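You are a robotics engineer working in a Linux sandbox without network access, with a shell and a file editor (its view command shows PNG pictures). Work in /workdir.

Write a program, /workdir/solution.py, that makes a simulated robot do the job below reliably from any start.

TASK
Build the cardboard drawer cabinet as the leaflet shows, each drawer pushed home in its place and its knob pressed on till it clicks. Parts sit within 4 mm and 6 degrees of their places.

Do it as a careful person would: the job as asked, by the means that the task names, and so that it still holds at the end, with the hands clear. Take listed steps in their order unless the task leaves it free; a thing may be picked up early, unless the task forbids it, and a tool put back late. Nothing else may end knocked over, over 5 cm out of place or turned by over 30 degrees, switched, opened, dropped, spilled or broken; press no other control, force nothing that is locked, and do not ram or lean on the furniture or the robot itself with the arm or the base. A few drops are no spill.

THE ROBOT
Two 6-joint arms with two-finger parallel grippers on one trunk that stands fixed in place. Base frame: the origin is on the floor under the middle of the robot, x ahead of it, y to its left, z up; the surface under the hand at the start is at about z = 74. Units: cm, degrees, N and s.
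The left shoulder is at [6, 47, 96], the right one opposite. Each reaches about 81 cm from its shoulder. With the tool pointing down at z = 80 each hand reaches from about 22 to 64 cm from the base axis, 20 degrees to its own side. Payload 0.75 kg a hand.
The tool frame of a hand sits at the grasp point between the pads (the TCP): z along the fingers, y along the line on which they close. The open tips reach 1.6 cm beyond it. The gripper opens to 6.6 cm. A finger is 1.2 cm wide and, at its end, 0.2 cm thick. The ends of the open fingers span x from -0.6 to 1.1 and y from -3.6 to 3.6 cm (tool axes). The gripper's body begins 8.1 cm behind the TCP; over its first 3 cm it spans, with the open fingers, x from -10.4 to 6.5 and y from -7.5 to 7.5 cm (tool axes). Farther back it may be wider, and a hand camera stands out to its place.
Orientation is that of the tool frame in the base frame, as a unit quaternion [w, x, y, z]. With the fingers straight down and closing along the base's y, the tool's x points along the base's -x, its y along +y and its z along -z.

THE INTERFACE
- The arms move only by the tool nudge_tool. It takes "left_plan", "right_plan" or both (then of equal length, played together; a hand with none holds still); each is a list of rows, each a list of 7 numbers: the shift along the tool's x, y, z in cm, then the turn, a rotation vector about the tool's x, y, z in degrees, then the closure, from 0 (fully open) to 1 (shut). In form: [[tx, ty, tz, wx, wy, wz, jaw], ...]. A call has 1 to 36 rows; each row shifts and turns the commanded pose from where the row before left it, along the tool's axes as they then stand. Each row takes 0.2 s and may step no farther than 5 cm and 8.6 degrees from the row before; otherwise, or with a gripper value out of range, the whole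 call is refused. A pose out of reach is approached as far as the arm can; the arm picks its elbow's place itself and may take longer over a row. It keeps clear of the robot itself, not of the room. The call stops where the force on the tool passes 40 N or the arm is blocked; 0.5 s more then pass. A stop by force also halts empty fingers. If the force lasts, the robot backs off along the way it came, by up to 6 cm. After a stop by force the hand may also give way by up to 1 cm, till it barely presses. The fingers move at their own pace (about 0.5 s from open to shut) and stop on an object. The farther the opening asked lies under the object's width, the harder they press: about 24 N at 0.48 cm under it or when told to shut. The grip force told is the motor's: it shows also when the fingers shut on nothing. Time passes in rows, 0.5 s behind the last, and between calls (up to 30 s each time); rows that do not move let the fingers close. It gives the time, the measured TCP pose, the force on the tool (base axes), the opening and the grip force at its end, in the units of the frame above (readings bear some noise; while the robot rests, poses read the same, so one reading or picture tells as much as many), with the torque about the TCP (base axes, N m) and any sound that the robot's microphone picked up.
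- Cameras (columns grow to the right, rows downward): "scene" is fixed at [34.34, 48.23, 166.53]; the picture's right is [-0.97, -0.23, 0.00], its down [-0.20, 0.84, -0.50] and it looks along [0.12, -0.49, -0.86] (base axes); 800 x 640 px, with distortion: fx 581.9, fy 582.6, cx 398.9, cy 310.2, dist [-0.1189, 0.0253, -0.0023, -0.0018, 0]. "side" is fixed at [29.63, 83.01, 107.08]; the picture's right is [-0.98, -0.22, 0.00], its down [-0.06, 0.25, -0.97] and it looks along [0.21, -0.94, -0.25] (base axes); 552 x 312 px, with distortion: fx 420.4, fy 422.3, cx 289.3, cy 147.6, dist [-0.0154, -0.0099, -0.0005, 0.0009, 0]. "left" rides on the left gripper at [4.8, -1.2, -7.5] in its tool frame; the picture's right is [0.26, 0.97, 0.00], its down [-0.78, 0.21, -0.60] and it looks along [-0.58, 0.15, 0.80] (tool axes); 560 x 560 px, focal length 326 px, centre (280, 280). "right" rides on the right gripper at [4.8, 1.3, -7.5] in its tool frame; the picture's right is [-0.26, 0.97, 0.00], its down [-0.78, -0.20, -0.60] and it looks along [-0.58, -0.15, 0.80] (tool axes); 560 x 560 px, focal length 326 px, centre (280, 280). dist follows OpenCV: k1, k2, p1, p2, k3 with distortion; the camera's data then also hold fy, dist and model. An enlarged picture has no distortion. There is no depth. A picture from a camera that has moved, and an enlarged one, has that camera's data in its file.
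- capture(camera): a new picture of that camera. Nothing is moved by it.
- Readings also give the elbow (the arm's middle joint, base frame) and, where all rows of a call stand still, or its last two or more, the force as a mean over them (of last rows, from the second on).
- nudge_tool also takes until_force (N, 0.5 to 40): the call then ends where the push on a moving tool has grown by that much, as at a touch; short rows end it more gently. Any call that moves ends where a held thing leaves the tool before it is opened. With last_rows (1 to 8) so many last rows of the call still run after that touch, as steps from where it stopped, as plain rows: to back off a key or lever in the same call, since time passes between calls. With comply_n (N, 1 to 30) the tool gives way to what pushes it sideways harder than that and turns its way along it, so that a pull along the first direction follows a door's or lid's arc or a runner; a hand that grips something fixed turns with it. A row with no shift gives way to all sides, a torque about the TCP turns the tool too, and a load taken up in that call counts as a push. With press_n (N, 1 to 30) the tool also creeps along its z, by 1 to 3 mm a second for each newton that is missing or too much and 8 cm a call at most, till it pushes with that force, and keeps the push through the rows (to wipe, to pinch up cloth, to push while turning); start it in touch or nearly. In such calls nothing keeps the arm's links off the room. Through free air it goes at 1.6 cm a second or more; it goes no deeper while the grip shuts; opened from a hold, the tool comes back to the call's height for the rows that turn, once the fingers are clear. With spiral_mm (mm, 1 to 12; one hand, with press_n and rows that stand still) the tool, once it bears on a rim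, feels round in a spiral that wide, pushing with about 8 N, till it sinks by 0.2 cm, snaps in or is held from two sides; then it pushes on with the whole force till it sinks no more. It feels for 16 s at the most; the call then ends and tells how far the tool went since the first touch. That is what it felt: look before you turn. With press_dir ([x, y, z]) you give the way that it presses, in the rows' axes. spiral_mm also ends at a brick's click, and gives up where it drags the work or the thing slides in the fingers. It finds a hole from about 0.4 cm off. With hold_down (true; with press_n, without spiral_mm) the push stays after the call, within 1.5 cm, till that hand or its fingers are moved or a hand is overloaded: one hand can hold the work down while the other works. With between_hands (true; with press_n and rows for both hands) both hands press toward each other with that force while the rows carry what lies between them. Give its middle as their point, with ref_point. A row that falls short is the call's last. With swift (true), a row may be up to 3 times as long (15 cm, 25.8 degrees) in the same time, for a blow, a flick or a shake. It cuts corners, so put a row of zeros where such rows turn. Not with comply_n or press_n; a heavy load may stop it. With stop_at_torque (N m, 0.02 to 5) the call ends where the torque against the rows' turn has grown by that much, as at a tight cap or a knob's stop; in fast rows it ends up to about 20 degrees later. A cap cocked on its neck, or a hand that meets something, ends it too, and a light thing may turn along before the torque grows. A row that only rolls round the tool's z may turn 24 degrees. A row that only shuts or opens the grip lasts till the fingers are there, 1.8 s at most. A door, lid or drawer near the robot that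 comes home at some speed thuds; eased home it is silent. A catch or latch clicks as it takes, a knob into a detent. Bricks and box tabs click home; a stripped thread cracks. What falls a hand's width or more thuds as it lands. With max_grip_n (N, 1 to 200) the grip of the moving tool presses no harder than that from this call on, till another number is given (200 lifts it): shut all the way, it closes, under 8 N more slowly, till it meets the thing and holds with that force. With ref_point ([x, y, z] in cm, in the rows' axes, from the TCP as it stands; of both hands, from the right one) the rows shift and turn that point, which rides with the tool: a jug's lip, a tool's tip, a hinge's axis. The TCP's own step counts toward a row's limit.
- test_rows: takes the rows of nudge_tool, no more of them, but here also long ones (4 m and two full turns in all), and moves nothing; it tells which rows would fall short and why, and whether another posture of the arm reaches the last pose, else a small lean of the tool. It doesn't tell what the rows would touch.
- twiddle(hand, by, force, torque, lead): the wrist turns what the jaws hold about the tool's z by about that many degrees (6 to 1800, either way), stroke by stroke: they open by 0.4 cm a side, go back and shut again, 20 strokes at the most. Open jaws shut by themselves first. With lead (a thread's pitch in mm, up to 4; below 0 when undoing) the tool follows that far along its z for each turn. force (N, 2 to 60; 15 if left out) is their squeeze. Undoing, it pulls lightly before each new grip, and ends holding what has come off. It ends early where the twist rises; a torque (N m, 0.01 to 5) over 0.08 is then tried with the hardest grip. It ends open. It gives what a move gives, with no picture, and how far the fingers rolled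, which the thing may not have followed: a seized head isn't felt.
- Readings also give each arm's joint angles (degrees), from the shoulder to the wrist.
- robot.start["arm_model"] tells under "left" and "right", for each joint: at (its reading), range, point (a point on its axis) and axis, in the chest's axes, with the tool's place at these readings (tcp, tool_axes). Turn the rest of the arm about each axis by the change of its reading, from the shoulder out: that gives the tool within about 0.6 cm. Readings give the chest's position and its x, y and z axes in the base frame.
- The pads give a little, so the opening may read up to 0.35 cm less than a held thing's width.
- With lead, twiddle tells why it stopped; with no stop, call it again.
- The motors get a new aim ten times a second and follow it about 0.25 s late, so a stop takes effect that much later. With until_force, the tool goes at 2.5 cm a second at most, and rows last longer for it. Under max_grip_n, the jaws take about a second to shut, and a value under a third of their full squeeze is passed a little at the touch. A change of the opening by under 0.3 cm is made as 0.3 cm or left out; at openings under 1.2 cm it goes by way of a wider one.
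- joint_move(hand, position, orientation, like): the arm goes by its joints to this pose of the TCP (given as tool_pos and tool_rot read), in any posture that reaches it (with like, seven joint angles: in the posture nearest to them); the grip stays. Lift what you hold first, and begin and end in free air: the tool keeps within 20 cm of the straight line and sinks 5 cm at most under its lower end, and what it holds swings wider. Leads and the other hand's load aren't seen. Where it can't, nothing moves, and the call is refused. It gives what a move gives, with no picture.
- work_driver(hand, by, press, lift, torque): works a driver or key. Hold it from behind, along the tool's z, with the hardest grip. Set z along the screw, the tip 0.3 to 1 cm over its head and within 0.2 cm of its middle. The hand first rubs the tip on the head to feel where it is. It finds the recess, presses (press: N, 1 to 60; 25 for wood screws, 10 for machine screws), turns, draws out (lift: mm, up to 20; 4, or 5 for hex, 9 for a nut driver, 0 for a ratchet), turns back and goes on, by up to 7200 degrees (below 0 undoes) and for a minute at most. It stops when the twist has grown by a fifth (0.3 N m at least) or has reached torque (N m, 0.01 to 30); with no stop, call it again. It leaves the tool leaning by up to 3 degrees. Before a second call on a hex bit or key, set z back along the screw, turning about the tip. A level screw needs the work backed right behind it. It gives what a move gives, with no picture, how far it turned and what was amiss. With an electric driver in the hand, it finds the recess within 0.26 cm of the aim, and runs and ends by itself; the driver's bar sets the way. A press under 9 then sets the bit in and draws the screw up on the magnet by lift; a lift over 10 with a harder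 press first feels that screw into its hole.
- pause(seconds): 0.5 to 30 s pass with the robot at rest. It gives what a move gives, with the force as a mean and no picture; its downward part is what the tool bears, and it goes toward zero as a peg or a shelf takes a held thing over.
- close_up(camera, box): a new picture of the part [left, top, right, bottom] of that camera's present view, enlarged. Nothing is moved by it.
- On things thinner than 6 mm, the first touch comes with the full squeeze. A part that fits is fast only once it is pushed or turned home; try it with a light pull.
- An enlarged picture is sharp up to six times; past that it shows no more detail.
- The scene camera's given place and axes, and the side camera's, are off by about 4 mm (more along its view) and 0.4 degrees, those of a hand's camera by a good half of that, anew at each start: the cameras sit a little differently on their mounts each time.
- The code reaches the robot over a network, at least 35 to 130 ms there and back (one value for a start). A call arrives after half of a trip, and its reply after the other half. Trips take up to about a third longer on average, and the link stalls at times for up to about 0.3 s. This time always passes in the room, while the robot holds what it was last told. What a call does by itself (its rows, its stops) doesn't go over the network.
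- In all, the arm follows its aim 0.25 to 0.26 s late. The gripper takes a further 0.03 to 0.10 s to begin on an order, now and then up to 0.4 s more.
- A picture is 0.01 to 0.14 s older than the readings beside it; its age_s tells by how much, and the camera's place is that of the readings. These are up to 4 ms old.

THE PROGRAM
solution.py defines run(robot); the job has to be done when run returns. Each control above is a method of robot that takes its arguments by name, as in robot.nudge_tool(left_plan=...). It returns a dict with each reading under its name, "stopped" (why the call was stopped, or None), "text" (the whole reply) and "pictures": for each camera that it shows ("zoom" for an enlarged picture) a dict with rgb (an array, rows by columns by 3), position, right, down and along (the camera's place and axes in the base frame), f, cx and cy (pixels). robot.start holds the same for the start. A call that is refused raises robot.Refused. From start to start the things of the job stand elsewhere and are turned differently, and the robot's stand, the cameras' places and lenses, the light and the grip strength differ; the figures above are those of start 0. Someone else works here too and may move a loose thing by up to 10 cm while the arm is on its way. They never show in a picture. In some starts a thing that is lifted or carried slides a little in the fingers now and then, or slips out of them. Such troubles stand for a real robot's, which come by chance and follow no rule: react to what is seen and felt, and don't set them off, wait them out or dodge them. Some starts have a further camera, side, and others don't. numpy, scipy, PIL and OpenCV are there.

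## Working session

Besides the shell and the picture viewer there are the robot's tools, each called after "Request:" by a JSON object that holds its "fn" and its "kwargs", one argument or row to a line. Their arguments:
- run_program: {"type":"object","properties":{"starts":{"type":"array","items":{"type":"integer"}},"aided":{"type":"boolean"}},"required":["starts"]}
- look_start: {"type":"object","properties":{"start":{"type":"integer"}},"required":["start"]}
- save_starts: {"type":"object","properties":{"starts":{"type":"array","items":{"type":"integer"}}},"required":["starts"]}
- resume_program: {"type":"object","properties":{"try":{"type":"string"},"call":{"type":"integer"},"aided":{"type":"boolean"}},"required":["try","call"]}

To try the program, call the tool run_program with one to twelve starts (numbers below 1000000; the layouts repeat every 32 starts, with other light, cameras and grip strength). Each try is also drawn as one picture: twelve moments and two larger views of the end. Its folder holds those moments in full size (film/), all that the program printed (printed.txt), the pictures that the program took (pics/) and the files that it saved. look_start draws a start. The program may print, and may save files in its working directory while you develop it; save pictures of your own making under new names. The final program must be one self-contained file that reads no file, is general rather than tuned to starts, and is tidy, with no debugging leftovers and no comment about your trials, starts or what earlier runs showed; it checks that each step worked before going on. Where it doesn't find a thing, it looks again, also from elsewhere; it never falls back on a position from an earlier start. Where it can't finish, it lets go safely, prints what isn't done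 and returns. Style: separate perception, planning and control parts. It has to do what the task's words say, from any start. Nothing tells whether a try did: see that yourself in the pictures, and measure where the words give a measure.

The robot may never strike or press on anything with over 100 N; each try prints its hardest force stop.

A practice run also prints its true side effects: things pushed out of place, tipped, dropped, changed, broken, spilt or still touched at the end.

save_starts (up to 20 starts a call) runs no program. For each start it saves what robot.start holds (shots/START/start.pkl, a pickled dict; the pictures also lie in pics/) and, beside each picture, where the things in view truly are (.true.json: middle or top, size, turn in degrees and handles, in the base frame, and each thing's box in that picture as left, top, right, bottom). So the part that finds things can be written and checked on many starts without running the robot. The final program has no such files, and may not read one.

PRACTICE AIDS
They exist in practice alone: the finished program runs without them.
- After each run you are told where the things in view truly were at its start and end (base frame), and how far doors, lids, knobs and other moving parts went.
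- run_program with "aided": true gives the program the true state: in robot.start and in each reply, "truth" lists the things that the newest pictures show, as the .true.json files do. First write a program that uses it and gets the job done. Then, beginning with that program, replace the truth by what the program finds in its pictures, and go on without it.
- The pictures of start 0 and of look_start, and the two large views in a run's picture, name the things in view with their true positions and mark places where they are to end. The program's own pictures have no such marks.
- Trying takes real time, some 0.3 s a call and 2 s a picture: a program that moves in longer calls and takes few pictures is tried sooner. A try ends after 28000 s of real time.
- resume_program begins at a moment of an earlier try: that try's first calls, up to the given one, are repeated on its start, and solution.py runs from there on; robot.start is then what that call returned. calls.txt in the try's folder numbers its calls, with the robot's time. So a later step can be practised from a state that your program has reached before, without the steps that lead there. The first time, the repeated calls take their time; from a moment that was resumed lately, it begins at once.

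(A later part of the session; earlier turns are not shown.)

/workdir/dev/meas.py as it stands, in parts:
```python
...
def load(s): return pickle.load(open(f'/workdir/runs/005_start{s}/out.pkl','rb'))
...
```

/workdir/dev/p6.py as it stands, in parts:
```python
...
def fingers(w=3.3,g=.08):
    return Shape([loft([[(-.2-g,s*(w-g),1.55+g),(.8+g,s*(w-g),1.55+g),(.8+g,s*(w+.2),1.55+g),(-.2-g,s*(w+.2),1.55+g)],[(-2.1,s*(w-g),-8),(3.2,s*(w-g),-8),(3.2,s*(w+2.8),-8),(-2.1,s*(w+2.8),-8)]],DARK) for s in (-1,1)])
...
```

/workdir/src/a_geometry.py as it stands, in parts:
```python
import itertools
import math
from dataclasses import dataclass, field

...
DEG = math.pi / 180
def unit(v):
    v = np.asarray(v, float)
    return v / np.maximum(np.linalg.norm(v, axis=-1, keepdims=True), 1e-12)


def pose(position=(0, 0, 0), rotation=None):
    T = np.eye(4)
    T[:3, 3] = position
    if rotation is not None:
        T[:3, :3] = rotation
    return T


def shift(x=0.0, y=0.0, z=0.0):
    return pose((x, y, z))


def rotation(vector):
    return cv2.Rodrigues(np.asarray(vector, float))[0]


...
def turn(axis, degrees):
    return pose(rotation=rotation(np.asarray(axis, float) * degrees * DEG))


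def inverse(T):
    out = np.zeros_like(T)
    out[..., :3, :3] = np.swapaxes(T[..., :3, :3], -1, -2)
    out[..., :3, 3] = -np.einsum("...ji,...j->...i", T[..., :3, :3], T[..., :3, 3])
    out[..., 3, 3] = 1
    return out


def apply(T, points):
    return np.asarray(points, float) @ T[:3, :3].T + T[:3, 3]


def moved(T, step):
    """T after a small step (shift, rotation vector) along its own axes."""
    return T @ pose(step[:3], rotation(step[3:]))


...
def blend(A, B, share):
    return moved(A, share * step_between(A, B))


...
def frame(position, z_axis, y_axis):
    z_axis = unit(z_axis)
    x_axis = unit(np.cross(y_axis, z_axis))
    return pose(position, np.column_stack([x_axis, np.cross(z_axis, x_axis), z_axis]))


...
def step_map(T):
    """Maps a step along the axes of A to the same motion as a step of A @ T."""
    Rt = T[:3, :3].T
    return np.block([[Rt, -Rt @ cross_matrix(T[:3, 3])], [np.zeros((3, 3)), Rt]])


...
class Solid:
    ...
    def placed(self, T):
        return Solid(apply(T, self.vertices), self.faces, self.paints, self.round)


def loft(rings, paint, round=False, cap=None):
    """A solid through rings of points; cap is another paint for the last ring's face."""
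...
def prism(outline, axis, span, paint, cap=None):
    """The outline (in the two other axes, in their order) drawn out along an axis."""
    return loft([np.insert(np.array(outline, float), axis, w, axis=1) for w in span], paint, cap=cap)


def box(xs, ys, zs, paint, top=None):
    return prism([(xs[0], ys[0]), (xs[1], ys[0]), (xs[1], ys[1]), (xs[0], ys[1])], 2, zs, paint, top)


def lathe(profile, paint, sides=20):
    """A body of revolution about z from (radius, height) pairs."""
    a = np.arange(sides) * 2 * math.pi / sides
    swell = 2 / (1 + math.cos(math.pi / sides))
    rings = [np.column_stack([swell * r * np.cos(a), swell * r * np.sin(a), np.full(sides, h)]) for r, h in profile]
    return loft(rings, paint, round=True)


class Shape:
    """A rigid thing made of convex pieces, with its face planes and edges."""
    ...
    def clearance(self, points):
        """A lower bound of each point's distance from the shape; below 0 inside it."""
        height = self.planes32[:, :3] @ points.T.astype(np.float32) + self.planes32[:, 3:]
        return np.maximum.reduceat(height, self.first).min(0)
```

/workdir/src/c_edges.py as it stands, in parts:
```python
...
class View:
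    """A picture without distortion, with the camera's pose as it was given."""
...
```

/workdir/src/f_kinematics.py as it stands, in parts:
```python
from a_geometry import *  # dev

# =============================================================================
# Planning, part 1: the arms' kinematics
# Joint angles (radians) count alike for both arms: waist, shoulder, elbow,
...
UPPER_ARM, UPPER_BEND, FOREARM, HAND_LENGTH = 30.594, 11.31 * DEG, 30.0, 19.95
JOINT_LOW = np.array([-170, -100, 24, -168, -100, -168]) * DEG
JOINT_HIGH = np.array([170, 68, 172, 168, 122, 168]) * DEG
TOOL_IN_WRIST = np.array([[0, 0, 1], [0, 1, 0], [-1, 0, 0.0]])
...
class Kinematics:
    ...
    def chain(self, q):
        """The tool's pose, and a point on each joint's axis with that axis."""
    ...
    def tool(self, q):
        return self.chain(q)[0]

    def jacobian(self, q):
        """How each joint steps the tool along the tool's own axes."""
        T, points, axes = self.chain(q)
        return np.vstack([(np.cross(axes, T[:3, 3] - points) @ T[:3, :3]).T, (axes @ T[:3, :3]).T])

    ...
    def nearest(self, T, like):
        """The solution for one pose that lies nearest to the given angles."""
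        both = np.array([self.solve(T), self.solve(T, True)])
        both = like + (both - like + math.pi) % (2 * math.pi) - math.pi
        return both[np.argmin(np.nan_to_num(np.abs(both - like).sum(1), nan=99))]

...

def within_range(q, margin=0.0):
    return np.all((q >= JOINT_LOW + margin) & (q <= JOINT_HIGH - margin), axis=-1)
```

View /workdir/v/a.png

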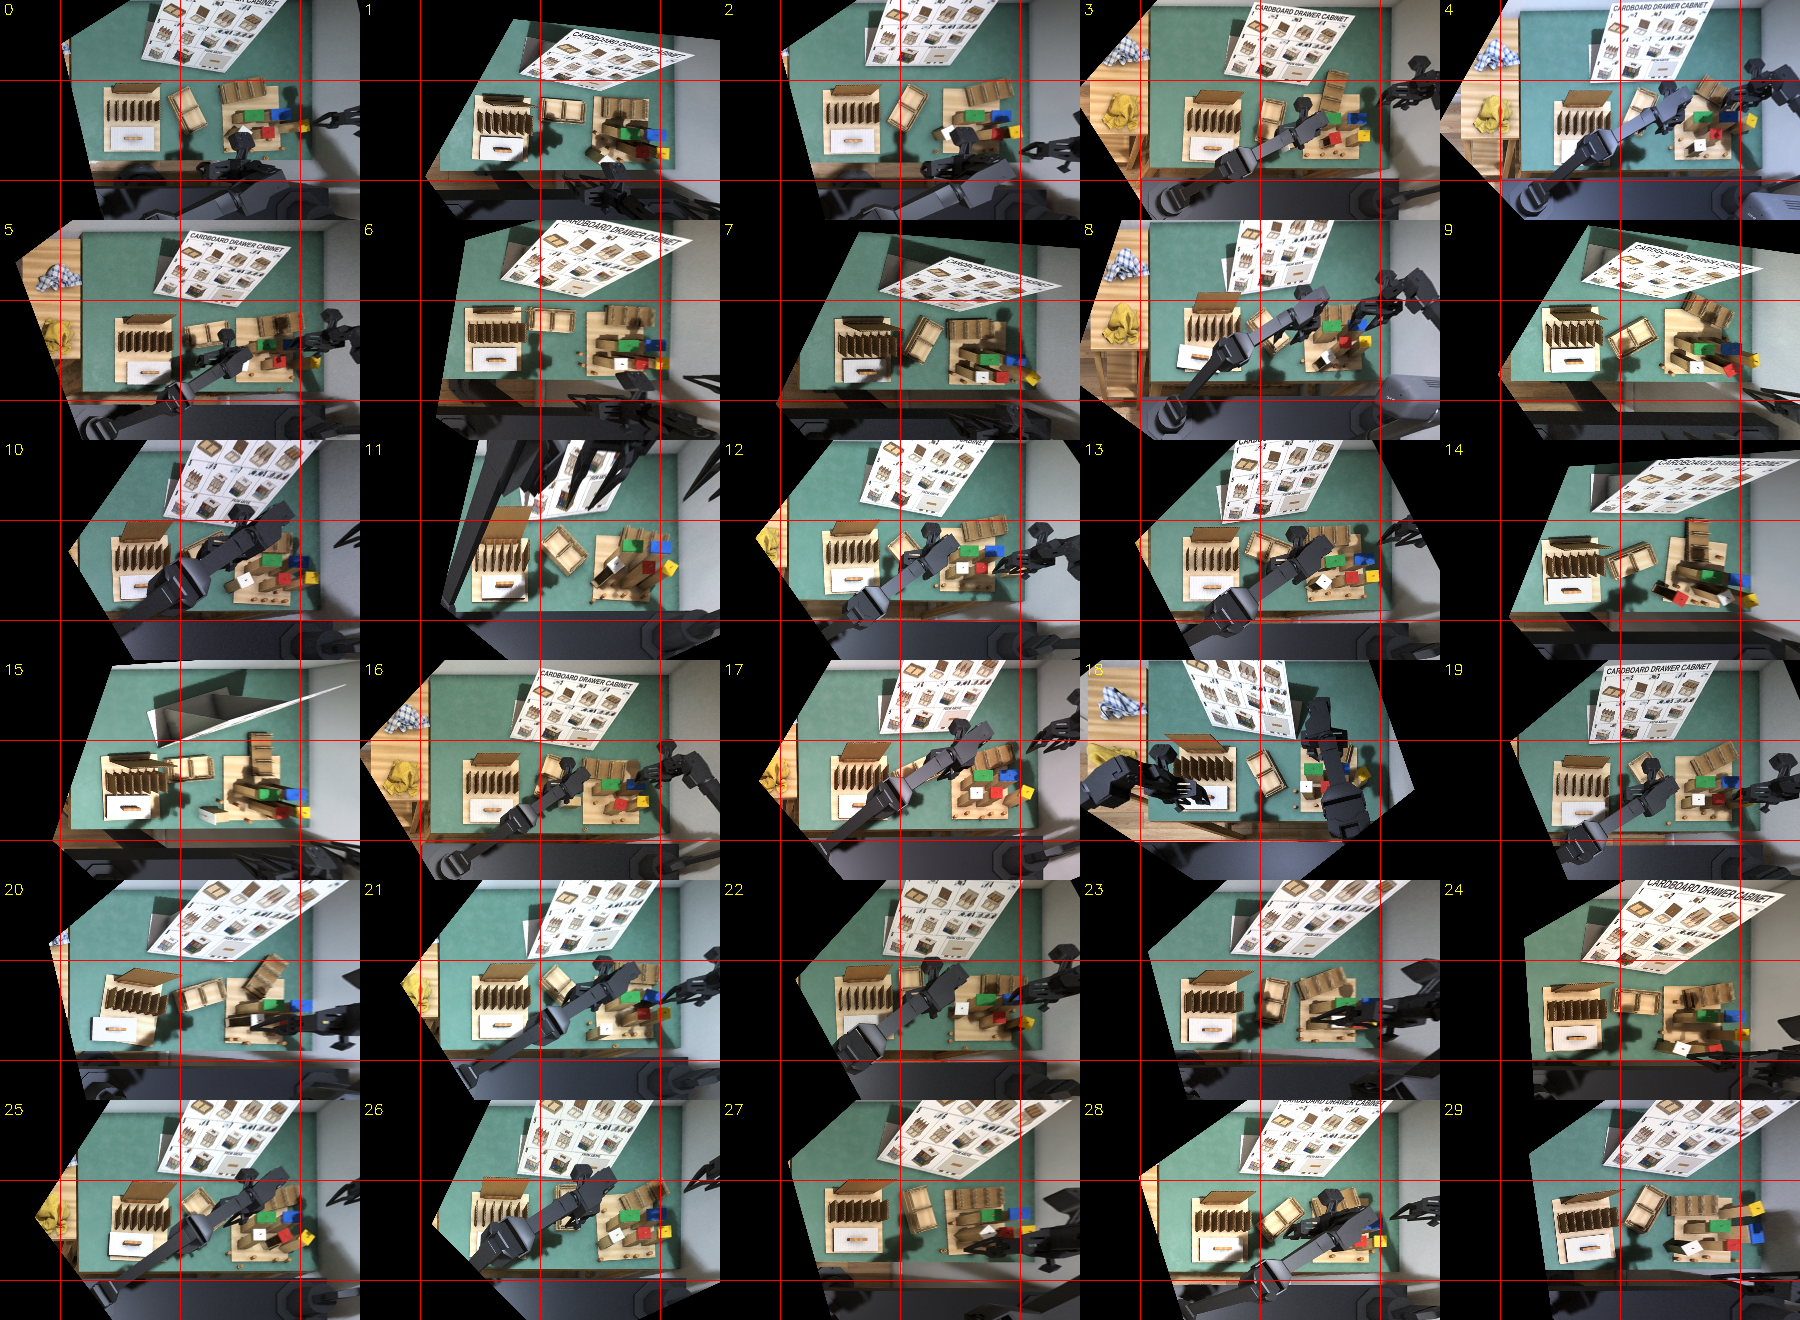

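```bash
cd /workdir && cat > src/b_parts.py <<'EOF'
from a_geometry import *  # dev

# =============================================================================
# The kit and the robot's hands: shapes, grasps and the leaflet's steps
# The cabinet's axes: x to the right as seen from its front, y to its back, z up.
# =============================================================================

WOOD, CARD, PALE_CARD, DRAWER_CARD = (215, 185, 145), (170, 118, 60), (155, 118, 72), (205, 165, 110)
WHITE, ORANGE, TEAL, DARK = (212, 210, 215), (205, 135, 75), (78, 125, 112), (38, 38, 40)
FRONTS = {"blue": (25, 95, 220), "green": (45, 165, 80), "red": (195, 40, 40), "yellow": (235, 200, 30), "white": WHITE}

TABLE_TOP, TRAY_TOP = 74.0, 74.6
FULL_OPENING, FINGERTIP = 6.6, np.array([0.3, 0.0, 1.57])
LOWER_FLOOR, UPPER_FLOOR, WALL_HEIGHT = 2.0, 8.2, 5.6
LOWER_WALLS, UPPER_WALLS = (-9.6, 0.0, 9.6), (-9.6, -3.2, 3.2, 9.6)
RAIL_SPAN, BACK_LINE, DECK_SHIFT, PEG_LENGTH = (-4.535, 3.63), 4.48, -0.74, 0.72
HALF_TURNS = [np.eye(4), turn(X, 180), turn(Y, 180), turn(Z, 180)]


def finger_tips(opening):
    """The tapered ends of both fingers."""
    solids = []
    for s in (-1, 1):
        y = opening / 2 + 0.05
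        tip = [(-0.17, s * y, 1.57), (0.82, s * y, 1.57), (0.82, s * (y + 0.08), 1.57), (-0.17, s * (y + 0.08), 1.57)]
        root = [(-2.05, s * (y + 0.5), -3.86), (1.9, s * (y + 0.5), -3.86), (2.03, s * (y + 2.08), -3.86), (-2.05, s * (y + 2.08), -3.86)]
        solids.append(loft([tip, root], DARK))
    return solids


@functools.lru_cache(maxsize=200)
def hand_shape(opening):
    """What a hand hides from the cameras."""
    roots = [box((-2.6, 2.9), (s * (opening / 2 + 0.45), s * (opening / 2 + 2.7)), (-8.1, -3.8), DARK) for s in (-1, 1)]
    body = [box((-2.8, 2.8), (-7.5, 7.5), (-11, -8.1), DARK), box((-3, 3), (-3, 3), (-23, -11), DARK), box((-10.8, -3), (-2.4, 2.4), (-14.5, -9), DARK)]
    return Shape(finger_tips(opening) + roots + body)


@functools.lru_cache(maxsize=200)
def hand_balls(side, opening):
    """Balls (x, y, z, radius) that enclose a hand; those far from the tips carry a safety margin."""
    balls = []
    for z in (1.45, 1.1, 0.7, 0.2, -0.4, -1.1, -1.9, -2.8, -3.8, -5.0, -6.3, -7.5):
        back = min(1.57 - z, 6.2)
        inner, radius = opening / 2 + 0.06 * back, 0.11 + 0.155 * back
        low, high = -0.4 - 0.34 * back + radius, 0.9 + 0.2 * back + 0.9 * (z < -4) - radius
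        balls += [(x, s * (inner + radius), z, radius) for x in np.linspace(low, high, 4 if z > 0 else 3) for s in (-1, 1)]
    body = [(x, y, -9.55, 1.75) for x in (-1.3, 1.3) for y in np.linspace(-6.1, 6.1, 6)]
    body += [(0, 0, -13, 3.0), (0, 0, -16.5, 3.4), (0, 0, -20, 4.0), (-5, 0, -13, 1.8)]
    body += [(x, y, z, 1.8) for x, z in ((-7.1, -11.9), (-9.2, -11.0)) for y in (-1, 1)]
    across = 1.25 if side == "right" else -1.25
    body += [(5.3, across, -8.2, 1.3), (3.6, across, -9, 1.0)]
    return np.vstack([balls, np.array(body) + [0, 0, 0, 0.6]])


@dataclass(eq=False)
class Grasp:
    """The tool's pose in a part's axes, the width between the fingers, their opening before, and how poor a choice it is."""

    pose: np.ndarray
    width: float
    opening: float
    cost: float
    squeeze: float = 200.0


def pinches(tip, closing, approach, tilts, width, cost=0.0, gap=0.9, rise=0.0, squeeze=200.0):
    """Grasps with the fingertips at a point and the hand swung about the closing line; rise lifts tilted tips off a floor."""
    grasps = []
    for tilt, way in itertools.product(tilts, (1, -1)):
        point = np.array(tip) - approach * rise * abs(math.sin(tilt * DEG))
        T = frame(point, rotation(closing * tilt * DEG) @ approach, way * closing) @ pose(-FINGERTIP)
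        grasps.append(Grasp(T, width, min(width + 2 * gap, FULL_OPENING), cost + (tilt / 60) ** 2, squeeze))
    return grasps


class Kind:
    """A sort of part: its shape, the turns that leave it alike, its grasps and the sides that can point up when it rests."""

    def __init__(self, name, solids, grasps, ups, symmetries=(np.eye(4),)):
        self.name, self.shape, self.symmetries = name, Shape(solids), list(symmetries)
        self.grasps = [replace(g, pose=S @ g.pose) for g in grasps if self.leaves_room(g) for S in self.symmetries]
        distinct = np.unique([np.round(g.pose, 2).ravel() + 0.0 for g in self.grasps], axis=0, return_index=True)[1]
        self.grasps = [self.grasps[i] for i in sorted(distinct)]
        self.grasp_poses = np.array([g.pose for g in self.grasps])
        self.grasp_costs = np.array([g.cost for g in self.grasps])
        self.rests = [self.resting(unit(up)) for up in ups]
        points = np.concatenate([np.linspace(a, b, 2 + int(np.linalg.norm(b - a))) for a, b in self.shape.ends])
        self.points = points[np.unique(np.round(points / 0.9), axis=0, return_index=True)[1]]

    def leaves_room(self, grasp):
        balls = hand_balls("right", grasp.opening)
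        return np.all(self.shape.clearance(apply(grasp.pose, balls[:, :3])) > balls[:, 3] - 0.05)

    def resting(self, up):
        """The pose in which the part rests over the origin of a level top."""
        T = inverse(frame(self.shape.middle, up, Y if abs(up[1]) < 0.8 else np.cross(up, X)))
        return shift(z=-apply(T, self.shape.vertices)[:, 2].min()) @ T


def rail(inner, outward, base, height, axis, span):
    """A strip beside a slot, chamfered toward it; a height below 0 hangs down."""
    top, outer = base + height, inner + 0.41 * outward
    outline = [(inner, base), (outer, base), (outer, top), (outer - 0.17 * outward, top), (inner, top - math.copysign(0.38, height))]
    return prism(outline, axis, span, WOOD)


def slots(middles, base, height, axis=1, span=RAIL_SPAN):
    return [rail(middle + 0.335 * s, s, base, height, axis, span) for middle in middles for s in (-1, 1)]


def wall_slots(middles, floor):
    return slots(middles, floor, 1.1) + [rail(-5.045, -1, floor, 0.84, 0, (x - 0.3, x + 0.3)) for x in middles]


def plinth_kind():
    solids = [box((-10.6, 10.6), (-5.655, 5.655), (0.3, LOWER_FLOOR), WOOD), *wall_slots(LOWER_WALLS, LOWER_FLOOR)]
    solids.append(rail(BACK_LINE + 0.335, 1, LOWER_FLOOR, 1.41, 0, (-10, 10)))
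    for s in (-1, 1):
        solids.append(rail(BACK_LINE - 0.335, -1, LOWER_FLOOR, 1.41, 0, (1.3 * s, 8.28 * s)))
        solids.append(rail(10 * s, s, LOWER_FLOOR, 1.1, 1, (BACK_LINE - 0.3, BACK_LINE + 0.3)))
    return Kind("plinth", solids, pinches((0, 0.1, LOWER_FLOOR + 0.08), X, -Z, range(-40, 41, 10), 1.49, rise=0.7), [Z])


def panel_kind(name, length, height, places):
    """A wall or the back: x across its thickness, y along it."""
    grasps = []
    for y in places:
        grasps += pinches((0, y, height / 2 - 1.9), X, -Z, range(-60, 61, 15), 0.6, 0.25 * y)
    grasps += pinches((0, length / 2 - 2.2, 0), X, -Y, (-30, 0, 30), 0.6, 1.0)
    if height < FULL_OPENING - 0.6:
        grasps += [g for y in (0, 2.4) for g in pinches((-0.18, y, 0), Z, -X, (-15, 0, 15), height, 2 + 0.3 * y, rise=0.5, squeeze=9)]
    solids = [box((-0.3, 0.3), (-length / 2, length / 2), (-height / 2, height / 2), CARD)]
    return Kind(name, solids, grasps, [Z, X], HALF_TURNS)


def deck_kind():
    solids = [box((-10.5, 10.5), (DECK_SHIFT - 4.8, DECK_SHIFT + 4.8), (0, 0.6), PALE_CARD), *wall_slots(UPPER_WALLS, 0.6), *slots(LOWER_WALLS, 0, -0.7)]
    grasps = []
    for x in UPPER_WALLS:
        grasps += pinches((x, DECK_SHIFT, 0.68), X, -Z, range(-45, 46, 15), 1.49, 0.5 * abs(x) - 1.6, rise=0.7)
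    for x in LOWER_WALLS:
        grasps += pinches((x, DECK_SHIFT, -0.08), X, Z, (-20, 0, 20), 1.49, 1 + 0.3 * abs(x), rise=0.7)
    for s in (-1, 1):
        grasps += [g for x in (-6.4, 6.4) for g in pinches((x, DECK_SHIFT + 2.8 * s, 0.3), Z, -s * Y, (-30, 0, 30), 0.6, 2.0)]
    return Kind("deck", solids, grasps, [Z, -Z])


def roof_kind():
    solids = [box((-10.6, 10.6), (-5.66, 5.66), (0, 0.6), CARD, top=WHITE), box((-4.14, 4.14), (-0.67, 0.67), (1.6, 2.65), ORANGE)]
    solids += [box((2.53 * s, 3.46 * s), (-0.53, 0.53), (0.6, 1.6), ORANGE) for s in (-1, 1)]
    solids += slots(UPPER_WALLS, 0, -0.7) + slots([BACK_LINE], 0, -0.7, 0, (-10, 10))
    grasps = pinches((0, 0, 1.45), Y, -Z, range(-60, 61, 10), 1.34)
    for s in (-1, 1):
        grasps += pinches((3.2 * s, -0.5, -0.08), X, Z, (-20, 0, 20), 1.49, 2.0, rise=0.7)
        grasps += pinches((6.4 * s, -3.6, 0.3), Z, Y, (-30, 0, 30), 0.6, 2.5)
    return Kind("roof", solids, grasps, [Z, (0, 0.35, -1), (0, -0.35, -1)])


def drawer_kind(colour, width):
    """A drawer's origin is at the foot of its peg."""
    half, body = width / 2, width / 2 - 0.47
    rear = [(body, 8.1), (body - 0.3, 8.4), (0.3 - body, 8.4), (-body, 8.1)]
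    solids = [box((-half, half), (0, 0.34), (-2.58, 2.58), FRONTS[colour]), prism([(-body, 0.34), (body, 0.34), *rear], 2, (-2.6, -2.35), DRAWER_CARD)]
    solids += [box((s * body, s * (body - 0.25)), (0.34, 8.1), (-2.35, 1.8), DRAWER_CARD) for s in (-1, 1)]
    solids += [prism(rear, 2, (-2.6, 1.8), DRAWER_CARD), lathe([(0.24, 0), (0.24, 0.58), (0.16, PEG_LENGTH)], ORANGE, 10).placed(turn(X, 90))]
    grasps = pinches((0, -0.08, 0), X, Y, range(-40, 41, 10), 0.48, 1.0, gap=0.7, rise=0.6)
    grasps += pinches((0, 1.3, 0), Z, Y, range(-45, 46, 15), 5.16, 0.5)
    grasps += [g for x in (0, -0.3 * width, 0.3 * width) for g in pinches((x, 0.17, 0.9), Y, -Z, (-30, 0, 30), 0.34, 2.0, gap=0.7)]
    grasps += pinches((0, 8.25, 0.2), Y, -Z, (-30, 0, 30), 0.3, 2.0, gap=0.7)
    for s in (-1, 1):
        grasps += pinches((s * (body - 0.125), 4.2, 0.2), X, -Z, range(-45, 46, 15), 0.25, 1.5, gap=0.7)
        grasps += pinches((s * (body - 1.6), 4.2, -0.4), Z, -s * X, range(-45, 46, 15), 4.4, 1.5)
    if width < FULL_OPENING - 0.6:
        for tilt in range(-50, 51, 10):
            grasps += pinches((0, 0.17, 0) + rotation(X * tilt * DEG) @ Y, X, Y, [tilt], width)
        for approach in (Z, -Z, -Y):
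            grasps += pinches(np.array([0, 4.4, -0.4]) - 2.4 * Y * (approach[1] < 0) * -1, X, approach, range(-45, 46, 15), 2 * body, 0.5)
    return Kind(colour + " drawer", solids, grasps, [-Y, Z, (0, -0.1, -1), (1, -0.06, 0), (-1, -0.06, 0)])


def knob_kind():
    """A knob's origin is at the mouth of its hole."""
    solids = [lathe([(0.61, 0), (0.61, 0.93)], ORANGE, 16), lathe([(0.86, 0.93), (0.86, 1.65), (0.78, 1.82), (0.61, 1.9)], ORANGE, 16)]
    grasps = []
    for tilt in range(0, 136, 15):
        approach = rotation(X * tilt * DEG) @ -Z
        grasps += pinches(1.3 * Z + 0.55 * approach, X, approach, [0], 1.72, (tilt / 60) ** 2, gap=0.7)
    for tilt in (90, 135, 180):
        approach = rotation(X * tilt * DEG) @ -Z
        grasps += pinches(0.3 * Z + 0.4 * approach, X, approach, [0], 1.22, 2.0, gap=0.7)
    return Kind("knob", solids, grasps, [Z, -Z, Y], [turn(Z, a) for a in range(0, 360, 30)])


PLINTH, DECK, ROOF, KNOB = plinth_kind(), deck_kind(), roof_kind(), knob_kind()
WALL, BACK = panel_kind("wall", 9.0, WALL_HEIGHT, (0, 1.7, 3.3)), panel_kind("back", 19.8, 11.8, (0, 2.5, 5))
DRAWERS = {colour: drawer_kind(colour, 8.7 if colour in ("blue", "green") else 5.5) for colour in FRONTS}


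@dataclass(eq=False)
class Place:
    """Where a part belongs on the plinth. Each entry is a way in: shifts from that pose, the last where the hand lets go."""

    name: str
    kind: Kind
    pose: np.ndarray
    entries: list


def leaflet():
    """The places in the order of the leaflet's steps."""
    def walls(level, xs, floor):
        entry = [(0, -0.9, 2.8), (0, -0.08, 1.75), (0, -0.08, 0)]
        return [Place(f"{level} wall {n + 1}", WALL, shift(x, -0.42, floor + WALL_HEIGHT / 2), [entry]) for n, x in enumerate(xs)]

    places = [Place("back", BACK, shift(0, BACK_LINE, LOWER_FLOOR + 5.9) @ turn(Z, 90), [[(0, 0, 3.2), (0, 0, 1.8), (0, 0, 0)]])]
    places += walls("lower", LOWER_WALLS, LOWER_FLOOR)
    places.append(Place("deck", DECK, shift(z=UPPER_FLOOR - 0.6), [[(0, -1.0, 2.4), (0, -0.03, 1.1), (0, -0.03, 0)]]))
    places += walls("upper", UPPER_WALLS, UPPER_FLOOR)
    places.append(Place("roof", ROOF, shift(z=UPPER_FLOOR + WALL_HEIGHT), [[(0, 0, 2.4), (0, 0, 1.1), (0, 0, 0)]]))
    cells = {"blue": (-4.8, LOWER_FLOOR), "green": (4.8, LOWER_FLOOR), "red": (-6.4, UPPER_FLOOR), "yellow": (0, UPPER_FLOOR), "white": (6.4, UPPER_FLOOR)}
    fronts = {colour: shift(x, RAIL_SPAN[0] - 0.34, floor + 2.6) for colour, (x, floor) in cells.items()}
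    entries = [[(0, -11.0, 0.5), (0, -9.5, 0.5), (0, -6.5, 0.45), (0, -short, 0.15)] for short in (1.2, 2.4, 4.0)]
    places += [Place(colour + " drawer", DRAWERS[colour], T, entries) for colour, T in fronts.items()]
    entry = [(0, -2.6, 0), (0, -PEG_LENGTH - 0.35, 0), (0, 0, 0)]
    return places + [Place(colour + " knob", KNOB, T @ turn(X, 90), [entry]) for colour, T in fronts.items()]


LEAFLET = leaflet()
EOF
sed -i 's/^import itertools/import functools\nimport itertools/; s/from dataclasses import dataclass, field/from dataclasses import dataclass, field, replace/' src/a_geometry.py
sed -i 's/^from a_geometry import \*  # dev/from b_parts import *  # dev/' src/f_kinematics.py; sed -i 's/^from a_geometry import \*  # dev/from f_kinematics import *  # dev/' src/c_edges.py
cd src && time python -c "
from b_parts import *
for k in [PLINTH,DECK,ROOF,KNOB,WALL,BACK,DRAWERS['red'],DRAWERS['blue']]:
    print(k.name,len(k.grasps),len(k.points),len(k.shape.planes),sorted((w,sum(g.width==w for g in k.grasps)) for w in {g.width for g in k.grasps}))
print(len(hand_balls('right',2.)))
"
```

```text
plinth 18 389 104 [(1.49, 18)]
deck 98 426 132 [(0.6, 24), (1.49, 74)]
roof 48 430 94 [(0.6, 12), (1.34, 24), (1.49, 12)]
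knob 288 23 68 [(1.22, 60), (1.72, 228)]
wall 228 32 6 [(0.6, 192), (5.6, 36)]
back 152 64 6 [(0.6, 152)]
red drawer 150 122 54 [(0.25, 20), (0.3, 2), (0.34, 4), (0.48, 18), (4.4, 28), (4.5600000000000005, 42), (5.16, 14), (5.5, 22)]
blue drawer 100 97 54 [(0.25, 20), (0.3, 6), (0.34, 14), (0.48, 18), (4.4, 28), (5.16, 14)]
102
real	0m0.626s
user	0m0.678s
sys	0m0.073s
```

```bash
cd /workdir/dev && cat meas.py | head -8 && python -c "
from meas import *
o=load(0)
for k,v in o.items():
    if isinstance(v,dict) and 'rgb' in v: print(k,v['rgb'].shape,np.round(v['along'],3),np.round(v['position'],2),round(v['f']),round(v['cx']),round(v['cy']),v.get('dist'),[x for x in v if x not in('rgb','position','right','down','along','f','cx','cy')])
"; grep -n "close_up" -A0 ../runs/005_start0/calls.txt | head -3; ls ../runs/005_start0/pics | head -8; cat ../runs/005_start0/pics/$(ls ../runs/005_start0/pics | grep 'zoom.json' | head -1)
```

```text
import sys,pickle,numpy as np,cv2
sys.path.insert(0,'/workdir/src')
from a_geometry import *
def cam(p):
    T=pose(p['position'],np.column_stack([p['right'],p['down'],p['along']]))
    u,s,vt=np.linalg.svd(T[:3,:3]); T[:3,:3]=u@vt
    return T,np.array([[p['f'],0,p['cx']],[0,p['f'],p['cy']],[0,0,1]])
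def load(s): return pickle.load(open(f'/workdir/runs/005_start{s}/out.pkl','rb'))
scene_plinth (640, 800, 3) [ 0.115 -0.491 -0.864] [ 34.34  48.23 166.53] 3358 655 326 None ['age_s']
scene_deck (640, 800, 3) [ 0.115 -0.491 -0.864] [ 34.34  48.23 166.53] 3415 729 1034 None ['age_s']
scene_drawers (640, 800, 3) [ 0.115 -0.491 -0.864] [ 34.34  48.23 166.53] 3395 87 1102 None ['age_s']
scene_roof (640, 800, 3) [ 0.115 -0.491 -0.864] [ 34.34  48.23 166.53] 2785 430 -455 None ['age_s']
scene_walls (640, 800, 3) [ 0.115 -0.491 -0.864] [ 34.34  48.23 166.53] 2674 971 -409 None ['age_s']
side_plinth (315, 552, 3) [ 0.212 -0.944 -0.254] [ 29.63  83.01 107.08] 2052 397 -15 None ['age_s']
side_deck (315, 552, 3) [ 0.212 -0.944 -0.254] [ 29.63  83.01 107.08] 2520 470 149 None ['age_s']
side_drawers (315, 552, 3) [ 0.212 -0.944 -0.254] [ 29.63  83.01 107.08] 2522 8 214 None ['age_s']
side_roof (315, 552, 3) [ 0.212 -0.944 -0.254] [ 29.63  83.01 107.08] 1429 236 -170 None ['age_s']
side_walls (315, 552, 3) [ 0.212 -0.944 -0.254] [ 29.63  83.01 107.08] 1404 623 -122 None ['age_s']
leaf (640, 800, 3) [ 0.115 -0.491 -0.864] [ 34.34  48.23 166.53] 1435 831 560 None ['age_s']
1:1 0.1 s close_up
2:2 0.2 s close_up
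3:3 0.3 s close_up
000_left.json
000_left.png
000_right.json
000_right.png
000_scene.json
000_scene.png
000_side.json
000_side.png
{"position": [34.34, 48.23, 166.53], "right": [-0.9735, -0.2288, 0.0], "down": [-0.1976, 0.8405, -0.5044], "along": [0.1154, -0.491, -0.8635], "f": 3358.3, "cx": 654.8, "cy": 326.3, "age_s": 0.034}
```

```bash
cd /workdir && python - <<'EOF'
import re
p='src/b_parts.py'; s=open(p).read()
s=s.replace('''        for approach in (Z, -Z, -Y):
            grasps += pinches(np.array([0, 4.4, -0.4]) - 2.4 * Y * (approach[1] < 0) * -1, X, approach, range(-45, 46, 15), 2 * body, 0.5)
''','''        for tip, approach in (((0, 4.2, -0.6), Z), ((0, 4.2, -0.2), -Z), ((0, 6.2, -0.4), -Y)):
            grasps += pinches(tip, X, approach, range(-45, 46, 15), 2 * body, 0.5)
''')
s=s.replace("entry = [(0, -0.9, 2.8), (0, -0.08, 1.75), (0, -0.08, 0)]","entry = [(0, -2.5, 7.0), (0, -0.6, 2.8), (0, -0.08, 1.6), (0, -0.08, 0)]")
s=s.replace("[[(0, 0, 3.2), (0, 0, 1.8), (0, 0, 0)]]","[[(0, 0, 5.5), (0, 0, 3.0), (0, 0, 1.8), (0, 0, 0)]]")
s=s.replace("[[(0, -1.0, 2.4), (0, -0.03, 1.1), (0, -0.03, 0)]]","[[(0, -3.0, 5.0), (0, -0.7, 2.3), (0, -0.03, 1.1), (0, -0.03, 0)]]")
s=s.replace("[[(0, 0, 2.4), (0, 0, 1.1), (0, 0, 0)]]","[[(0, 0, 4.5), (0, 0, 2.3), (0, 0, 1.1), (0, 0, 0)]]")
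s=s.replace("entries = [[(0, -11.0, 0.5), (0, -9.5, 0.5), (0, -6.5, 0.45), (0, -short, 0.15)]","entries = [[(0, -11.5, 2.5), (0, -10.4, 0.55), (0, -9.4, 0.5), (0, -short, 0.3)]")
s=s.replace("entry = [(0, -2.6, 0), (0, -PEG_LENGTH - 0.35, 0), (0, 0, 0)]","entry = [(0, -5.0, 1.0), (0, -2.2, 0), (0, -PEG_LENGTH - 0.35, 0), (0, 0, 0)]")
s=s.replace('''Each entry is a way in: shifts from that pose, the last where the hand lets go."""''','''Each entry is a way in, as shifts from that pose:
    where it begins, where to look, the last point in free air, and where the hand lets go."""''')
s=s.replace('''@functools.lru_cache(maxsize=200)
def hand_shape(opening):
    """What a hand hides from the cameras."""''','''@functools.lru_cache(maxsize=200)
def hand_shape(opening):
    """A hand without its own small camera."""''')
s=s.replace('''@functools.lru_cache(maxsize=200)
def hand_balls''','''CAMERA_SHAPE = Shape([box((2.8, 6.6), (-2.5, 2.5), (-9.8, -6.9), DARK)])
LINK_SHAPE = Shape([box((-3.4, 3.4), (-3.4, 3.4), (-3, 33), DARK)])


@functools.lru_cache(maxsize=200)
def hand_balls''')
open(p,'w').write(s)
p='src/f_kinematics.py'; s=open(p).read()
s=s.replace("# Planning, part 1: the arms' kinematics","# The arms' kinematics")
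s=s.replace("JOINT_LOW = np.array([-170, -100, 24, -168, -100, -168]) * DEG\nJOINT_HIGH = np.array([170, 68, 172, 168, 122, 168]) * DEG","JOINT_LOW = np.array([-120, -95, 24, -168, -100, -170]) * DEG\nJOINT_HIGH = np.array([120, 68, 170, 168, 110, 170]) * DEG")
s=s.replace('''

def within_range(q, margin=0.0):
    return np.all((q >= JOINT_LOW + margin) & (q <= JOINT_HIGH - margin), axis=-1)
''','''
    def bodies(self, side, q, opening):
        """The shapes of the arm, each with its pose; the hand comes first."""
        T, points, axes = self.chain(q)
        links = [(LINK_SHAPE, frame(a, b - a, axes[1])) for a, b in (points[1:3], points[2:4])]
        return [(hand_shape(round(opening, 1)), T), *links, (CAMERA_SHAPE, T)]
'''.replace("self, side, q","self, q"))
open(p,'w').write(s)
EOF
python -c "
import pickle
st=pickle.load(open('/workdir/shots/0/start.pkl','rb')); print(st['arm_model']['right']['range'],st['arm_model']['left']['range'])"
cat > src/d_belief.py <<'EOF'
from c_edges import *  # dev

# =============================================================================
# Perception, part 2: one Kalman filter for the robot's errors and all poses
# =============================================================================


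def spread(shifts, degrees):
    """A covariance of steps from standard deviations in cm and degrees (one number or three each)."""
    return np.diag(np.concatenate([np.broadcast_to(shifts, 3), np.broadcast_to(degrees, 3) * DEG]) ** 2)


def carried(covariance, T):
    """A covariance of steps along the axes of A, as one along the axes of A @ T."""
    return step_map(T) @ covariance @ step_map(T).T


class Belief:
    """The joint covariance of small corrections to all members; each member has six."""

    def __init__(self):
        self.members, self.covariance = [], np.zeros((0, 0))

    def enrol(self, member):
        self.members.append(member)
        self.covariance = np.pad(self.covariance, (0, 6))
        return slice(len(self.covariance) - 6, len(self.covariance))

    def restart(self, columns, covariance):
        self.fade(columns, 0.0, covariance)

    def fade(self, columns, kept, added):
        self.covariance[columns] *= kept
        self.covariance[:, columns] *= kept
        self.covariance[columns, columns] += added

    def relative(self, observer, target):
        """The target's pose in the observer's axes, and how the corrections step it."""
        (A, slopes_a), (B, slopes_b) = observer.locate(), target.locate()
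        T = inverse(A) @ B
        return T, slopes_b - step_map(T) @ slopes_a

    def doubt(self, slopes):
        return slopes @ self.covariance @ slopes.T

    def fuse(self, slopes, information, pull):
        """Takes in evidence on a step (its information and its pull at zero); surprising evidence counts less."""
        doubt = self.doubt(slopes)
        surprise = pull @ np.linalg.pinv(information + information @ doubt @ information, 1e-9, hermitian=True) @ pull
        weight = min(1.0, 16 / max(surprise, 1e-9)) ** 2
        gain = self.covariance @ slopes.T @ np.linalg.inv(np.eye(6) + weight * information @ doubt) * weight
        self.covariance -= gain @ information @ slopes @ self.covariance
        self.covariance = (self.covariance + self.covariance.T) / 2
        for member, step in zip(self.members, (gain @ pull).reshape(-1, 6)):
            member.correct(step)
        return surprise


class Node:
    """Something with an uncertain pose in the axes of its parent (None for the base frame)."""

    def __init__(self, belief, parent, local, covariance):
        self.belief, self.columns = belief, belief.enrol(self)
        self.reset(parent, local, covariance)

    def reset(self, parent, local, covariance):
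        self.parent, self.local = parent, local
        self.belief.restart(self.columns, covariance)

    def loosen(self, covariance):
        self.belief.fade(self.columns, 1.0, covariance)

    def correct(self, step):
        self.local = moved(self.local, step)

    def locate(self):
        slopes = np.zeros((6, len(self.belief.covariance)))
        slopes[:, self.columns] = np.eye(6)
        if self.parent is None:
            return self.local, slopes
        T, above = self.parent.locate()
        return T @ self.local, slopes + step_map(self.local) @ above

    @property
    def pose(self):
        return self.local if self.parent is None else self.parent.pose @ self.local


class Linkage:
    """Where an arm's joints put its tool, given that each of them reads wrong by an unknown angle."""

    def __init__(self, belief, arm):
        self.belief, self.arm, self.columns = belief, arm, belief.enrol(self)
        self.offsets = np.zeros(6)
        belief.restart(self.columns, np.diag(np.array([0.9, 0.6, 0.6, 1.8, 1.0, 3.5]) ** 2) * DEG**2)

    def correct(self, step):
        self.offsets = self.offsets + step

    def locate(self):
        slopes = np.zeros((6, len(self.belief.covariance)))
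        slopes[:, self.columns] = self.arm.kinematics.jacobian(self.arm.q + self.offsets)
        return self.pose, slopes

    @property
    def pose(self):
        return self.arm.kinematics.tool(self.arm.q + self.offsets)


class Hand(Node):
    """The true tool frame. Beyond the joints' offsets it wanders a little as the arm moves."""

    WANDER = spread(0.07, 0.2)

    def __init__(self, belief, arm):
        super().__init__(belief, Linkage(belief, arm), np.eye(4), self.WANDER)
        self.arm, self.side, self.last = arm, arm.side, arm.q
        self.load, self.grasp = None, None

    def catch_up(self):
        travel, self.last = np.abs(self.arm.q - self.last).sum(), self.arm.q
        kept = math.exp(-travel / (90 * DEG))
        self.local = blend(np.eye(4), self.local, kept)
        self.belief.fade(self.columns, kept, (1 - kept**2) * self.WANDER)
        self.belief.fade(self.parent.columns, 1.0, np.eye(6) * min(travel, 2.0) * (0.015 * DEG) ** 2)

    @property
    def angles(self):
        return self.arm.q + self.parent.offsets

    def reading_for(self, T, like):
        """What the joints have to read for the true tool to be at T."""
        return self.arm.kinematics.nearest(T @ inverse(self.local), like + self.parent.offsets) - self.parent.offsets

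    def bodies(self):
        return self.arm.kinematics.bodies(self.angles, self.arm.opening)


class Thing(Node):
    """A part of the kit. It lies loose (no parent), is held (a hand) or is built in (the plinth)."""

    def __init__(self, belief, kind, T, covariance):
        super().__init__(belief, None, T, covariance)
        self.kind, self.shape, self.place = kind, kind.shape, None

    @property
    def middle(self):
        return apply(self.pose, self.shape.middle)

    @property
    def loose(self):
        return self.parent is None


def resting_doubt(kind, T, sideways, yaw, height=0.05, tilt=0.3):
    """The covariance for a part that rests at T."""
    level = pose(apply(T, kind.shape.middle))
    return carried(spread((sideways, sideways, height), (tilt, tilt, yaw)), inverse(level) @ T)


class World:
    """All that is believed: hands, cameras, parts and the table."""

    def __init__(self, arms, start):
        self.belief = Belief()
        self.hands = {side: Hand(self.belief, arm) for side, arm in arms.items()}
        self.cameras, self.mounts, self.lenses = {}, {}, {}
        for name, picture in start["pictures"].items():
            view = self.lenses[name] = View(picture, name)
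            if name in self.hands:
                self.mounts[name] = inverse(arms[name].read) @ view.given
                self.cameras[name] = Node(self.belief, self.hands[name], self.mounts[name], spread((0.17, 0.17, 0.25), 0.3))
            else:
                self.cameras[name] = Node(self.belief, None, view.given, spread((0.45, 0.45, 0.9), 0.45))
        self.things, self.plinth, self.table = [], None, None

    def add(self, kind, T, covariance):
        self.things.append(Thing(self.belief, kind, T, covariance))
        if kind is PLINTH:
            self.plinth = self.things[-1]
        return self.things[-1]

    def built(self):
        return [thing for thing in self.things if thing.place is not None]

    def rebuild(self):
        """Makes the plinth's shape that of the cabinet as far as it stands."""
        self.plinth.shape = Shape(PLINTH.shape.solids + [solid.placed(thing.local) for thing in self.built() for solid in thing.shape.solids])

    def obstacles(self, without=()):
        """Each part's own shape and pose."""
        return [(thing.kind.shape, thing.pose) for thing in self.things if thing not in without]
EOF
```

```text
[[-175.0, 175.0], [-104.0, 70.0], [0.0, 0.0], [2.0, 178.0], [-175.0, 175.0], [-105.0, 126.0], [-175.0, 175.0]] [[-175.0, 175.0], [-104.0, 70.0], [0.0, 0.0], [2.0, 178.0], [-175.0, 175.0], [-105.0, 126.0], [-175.0, 175.0]]
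```

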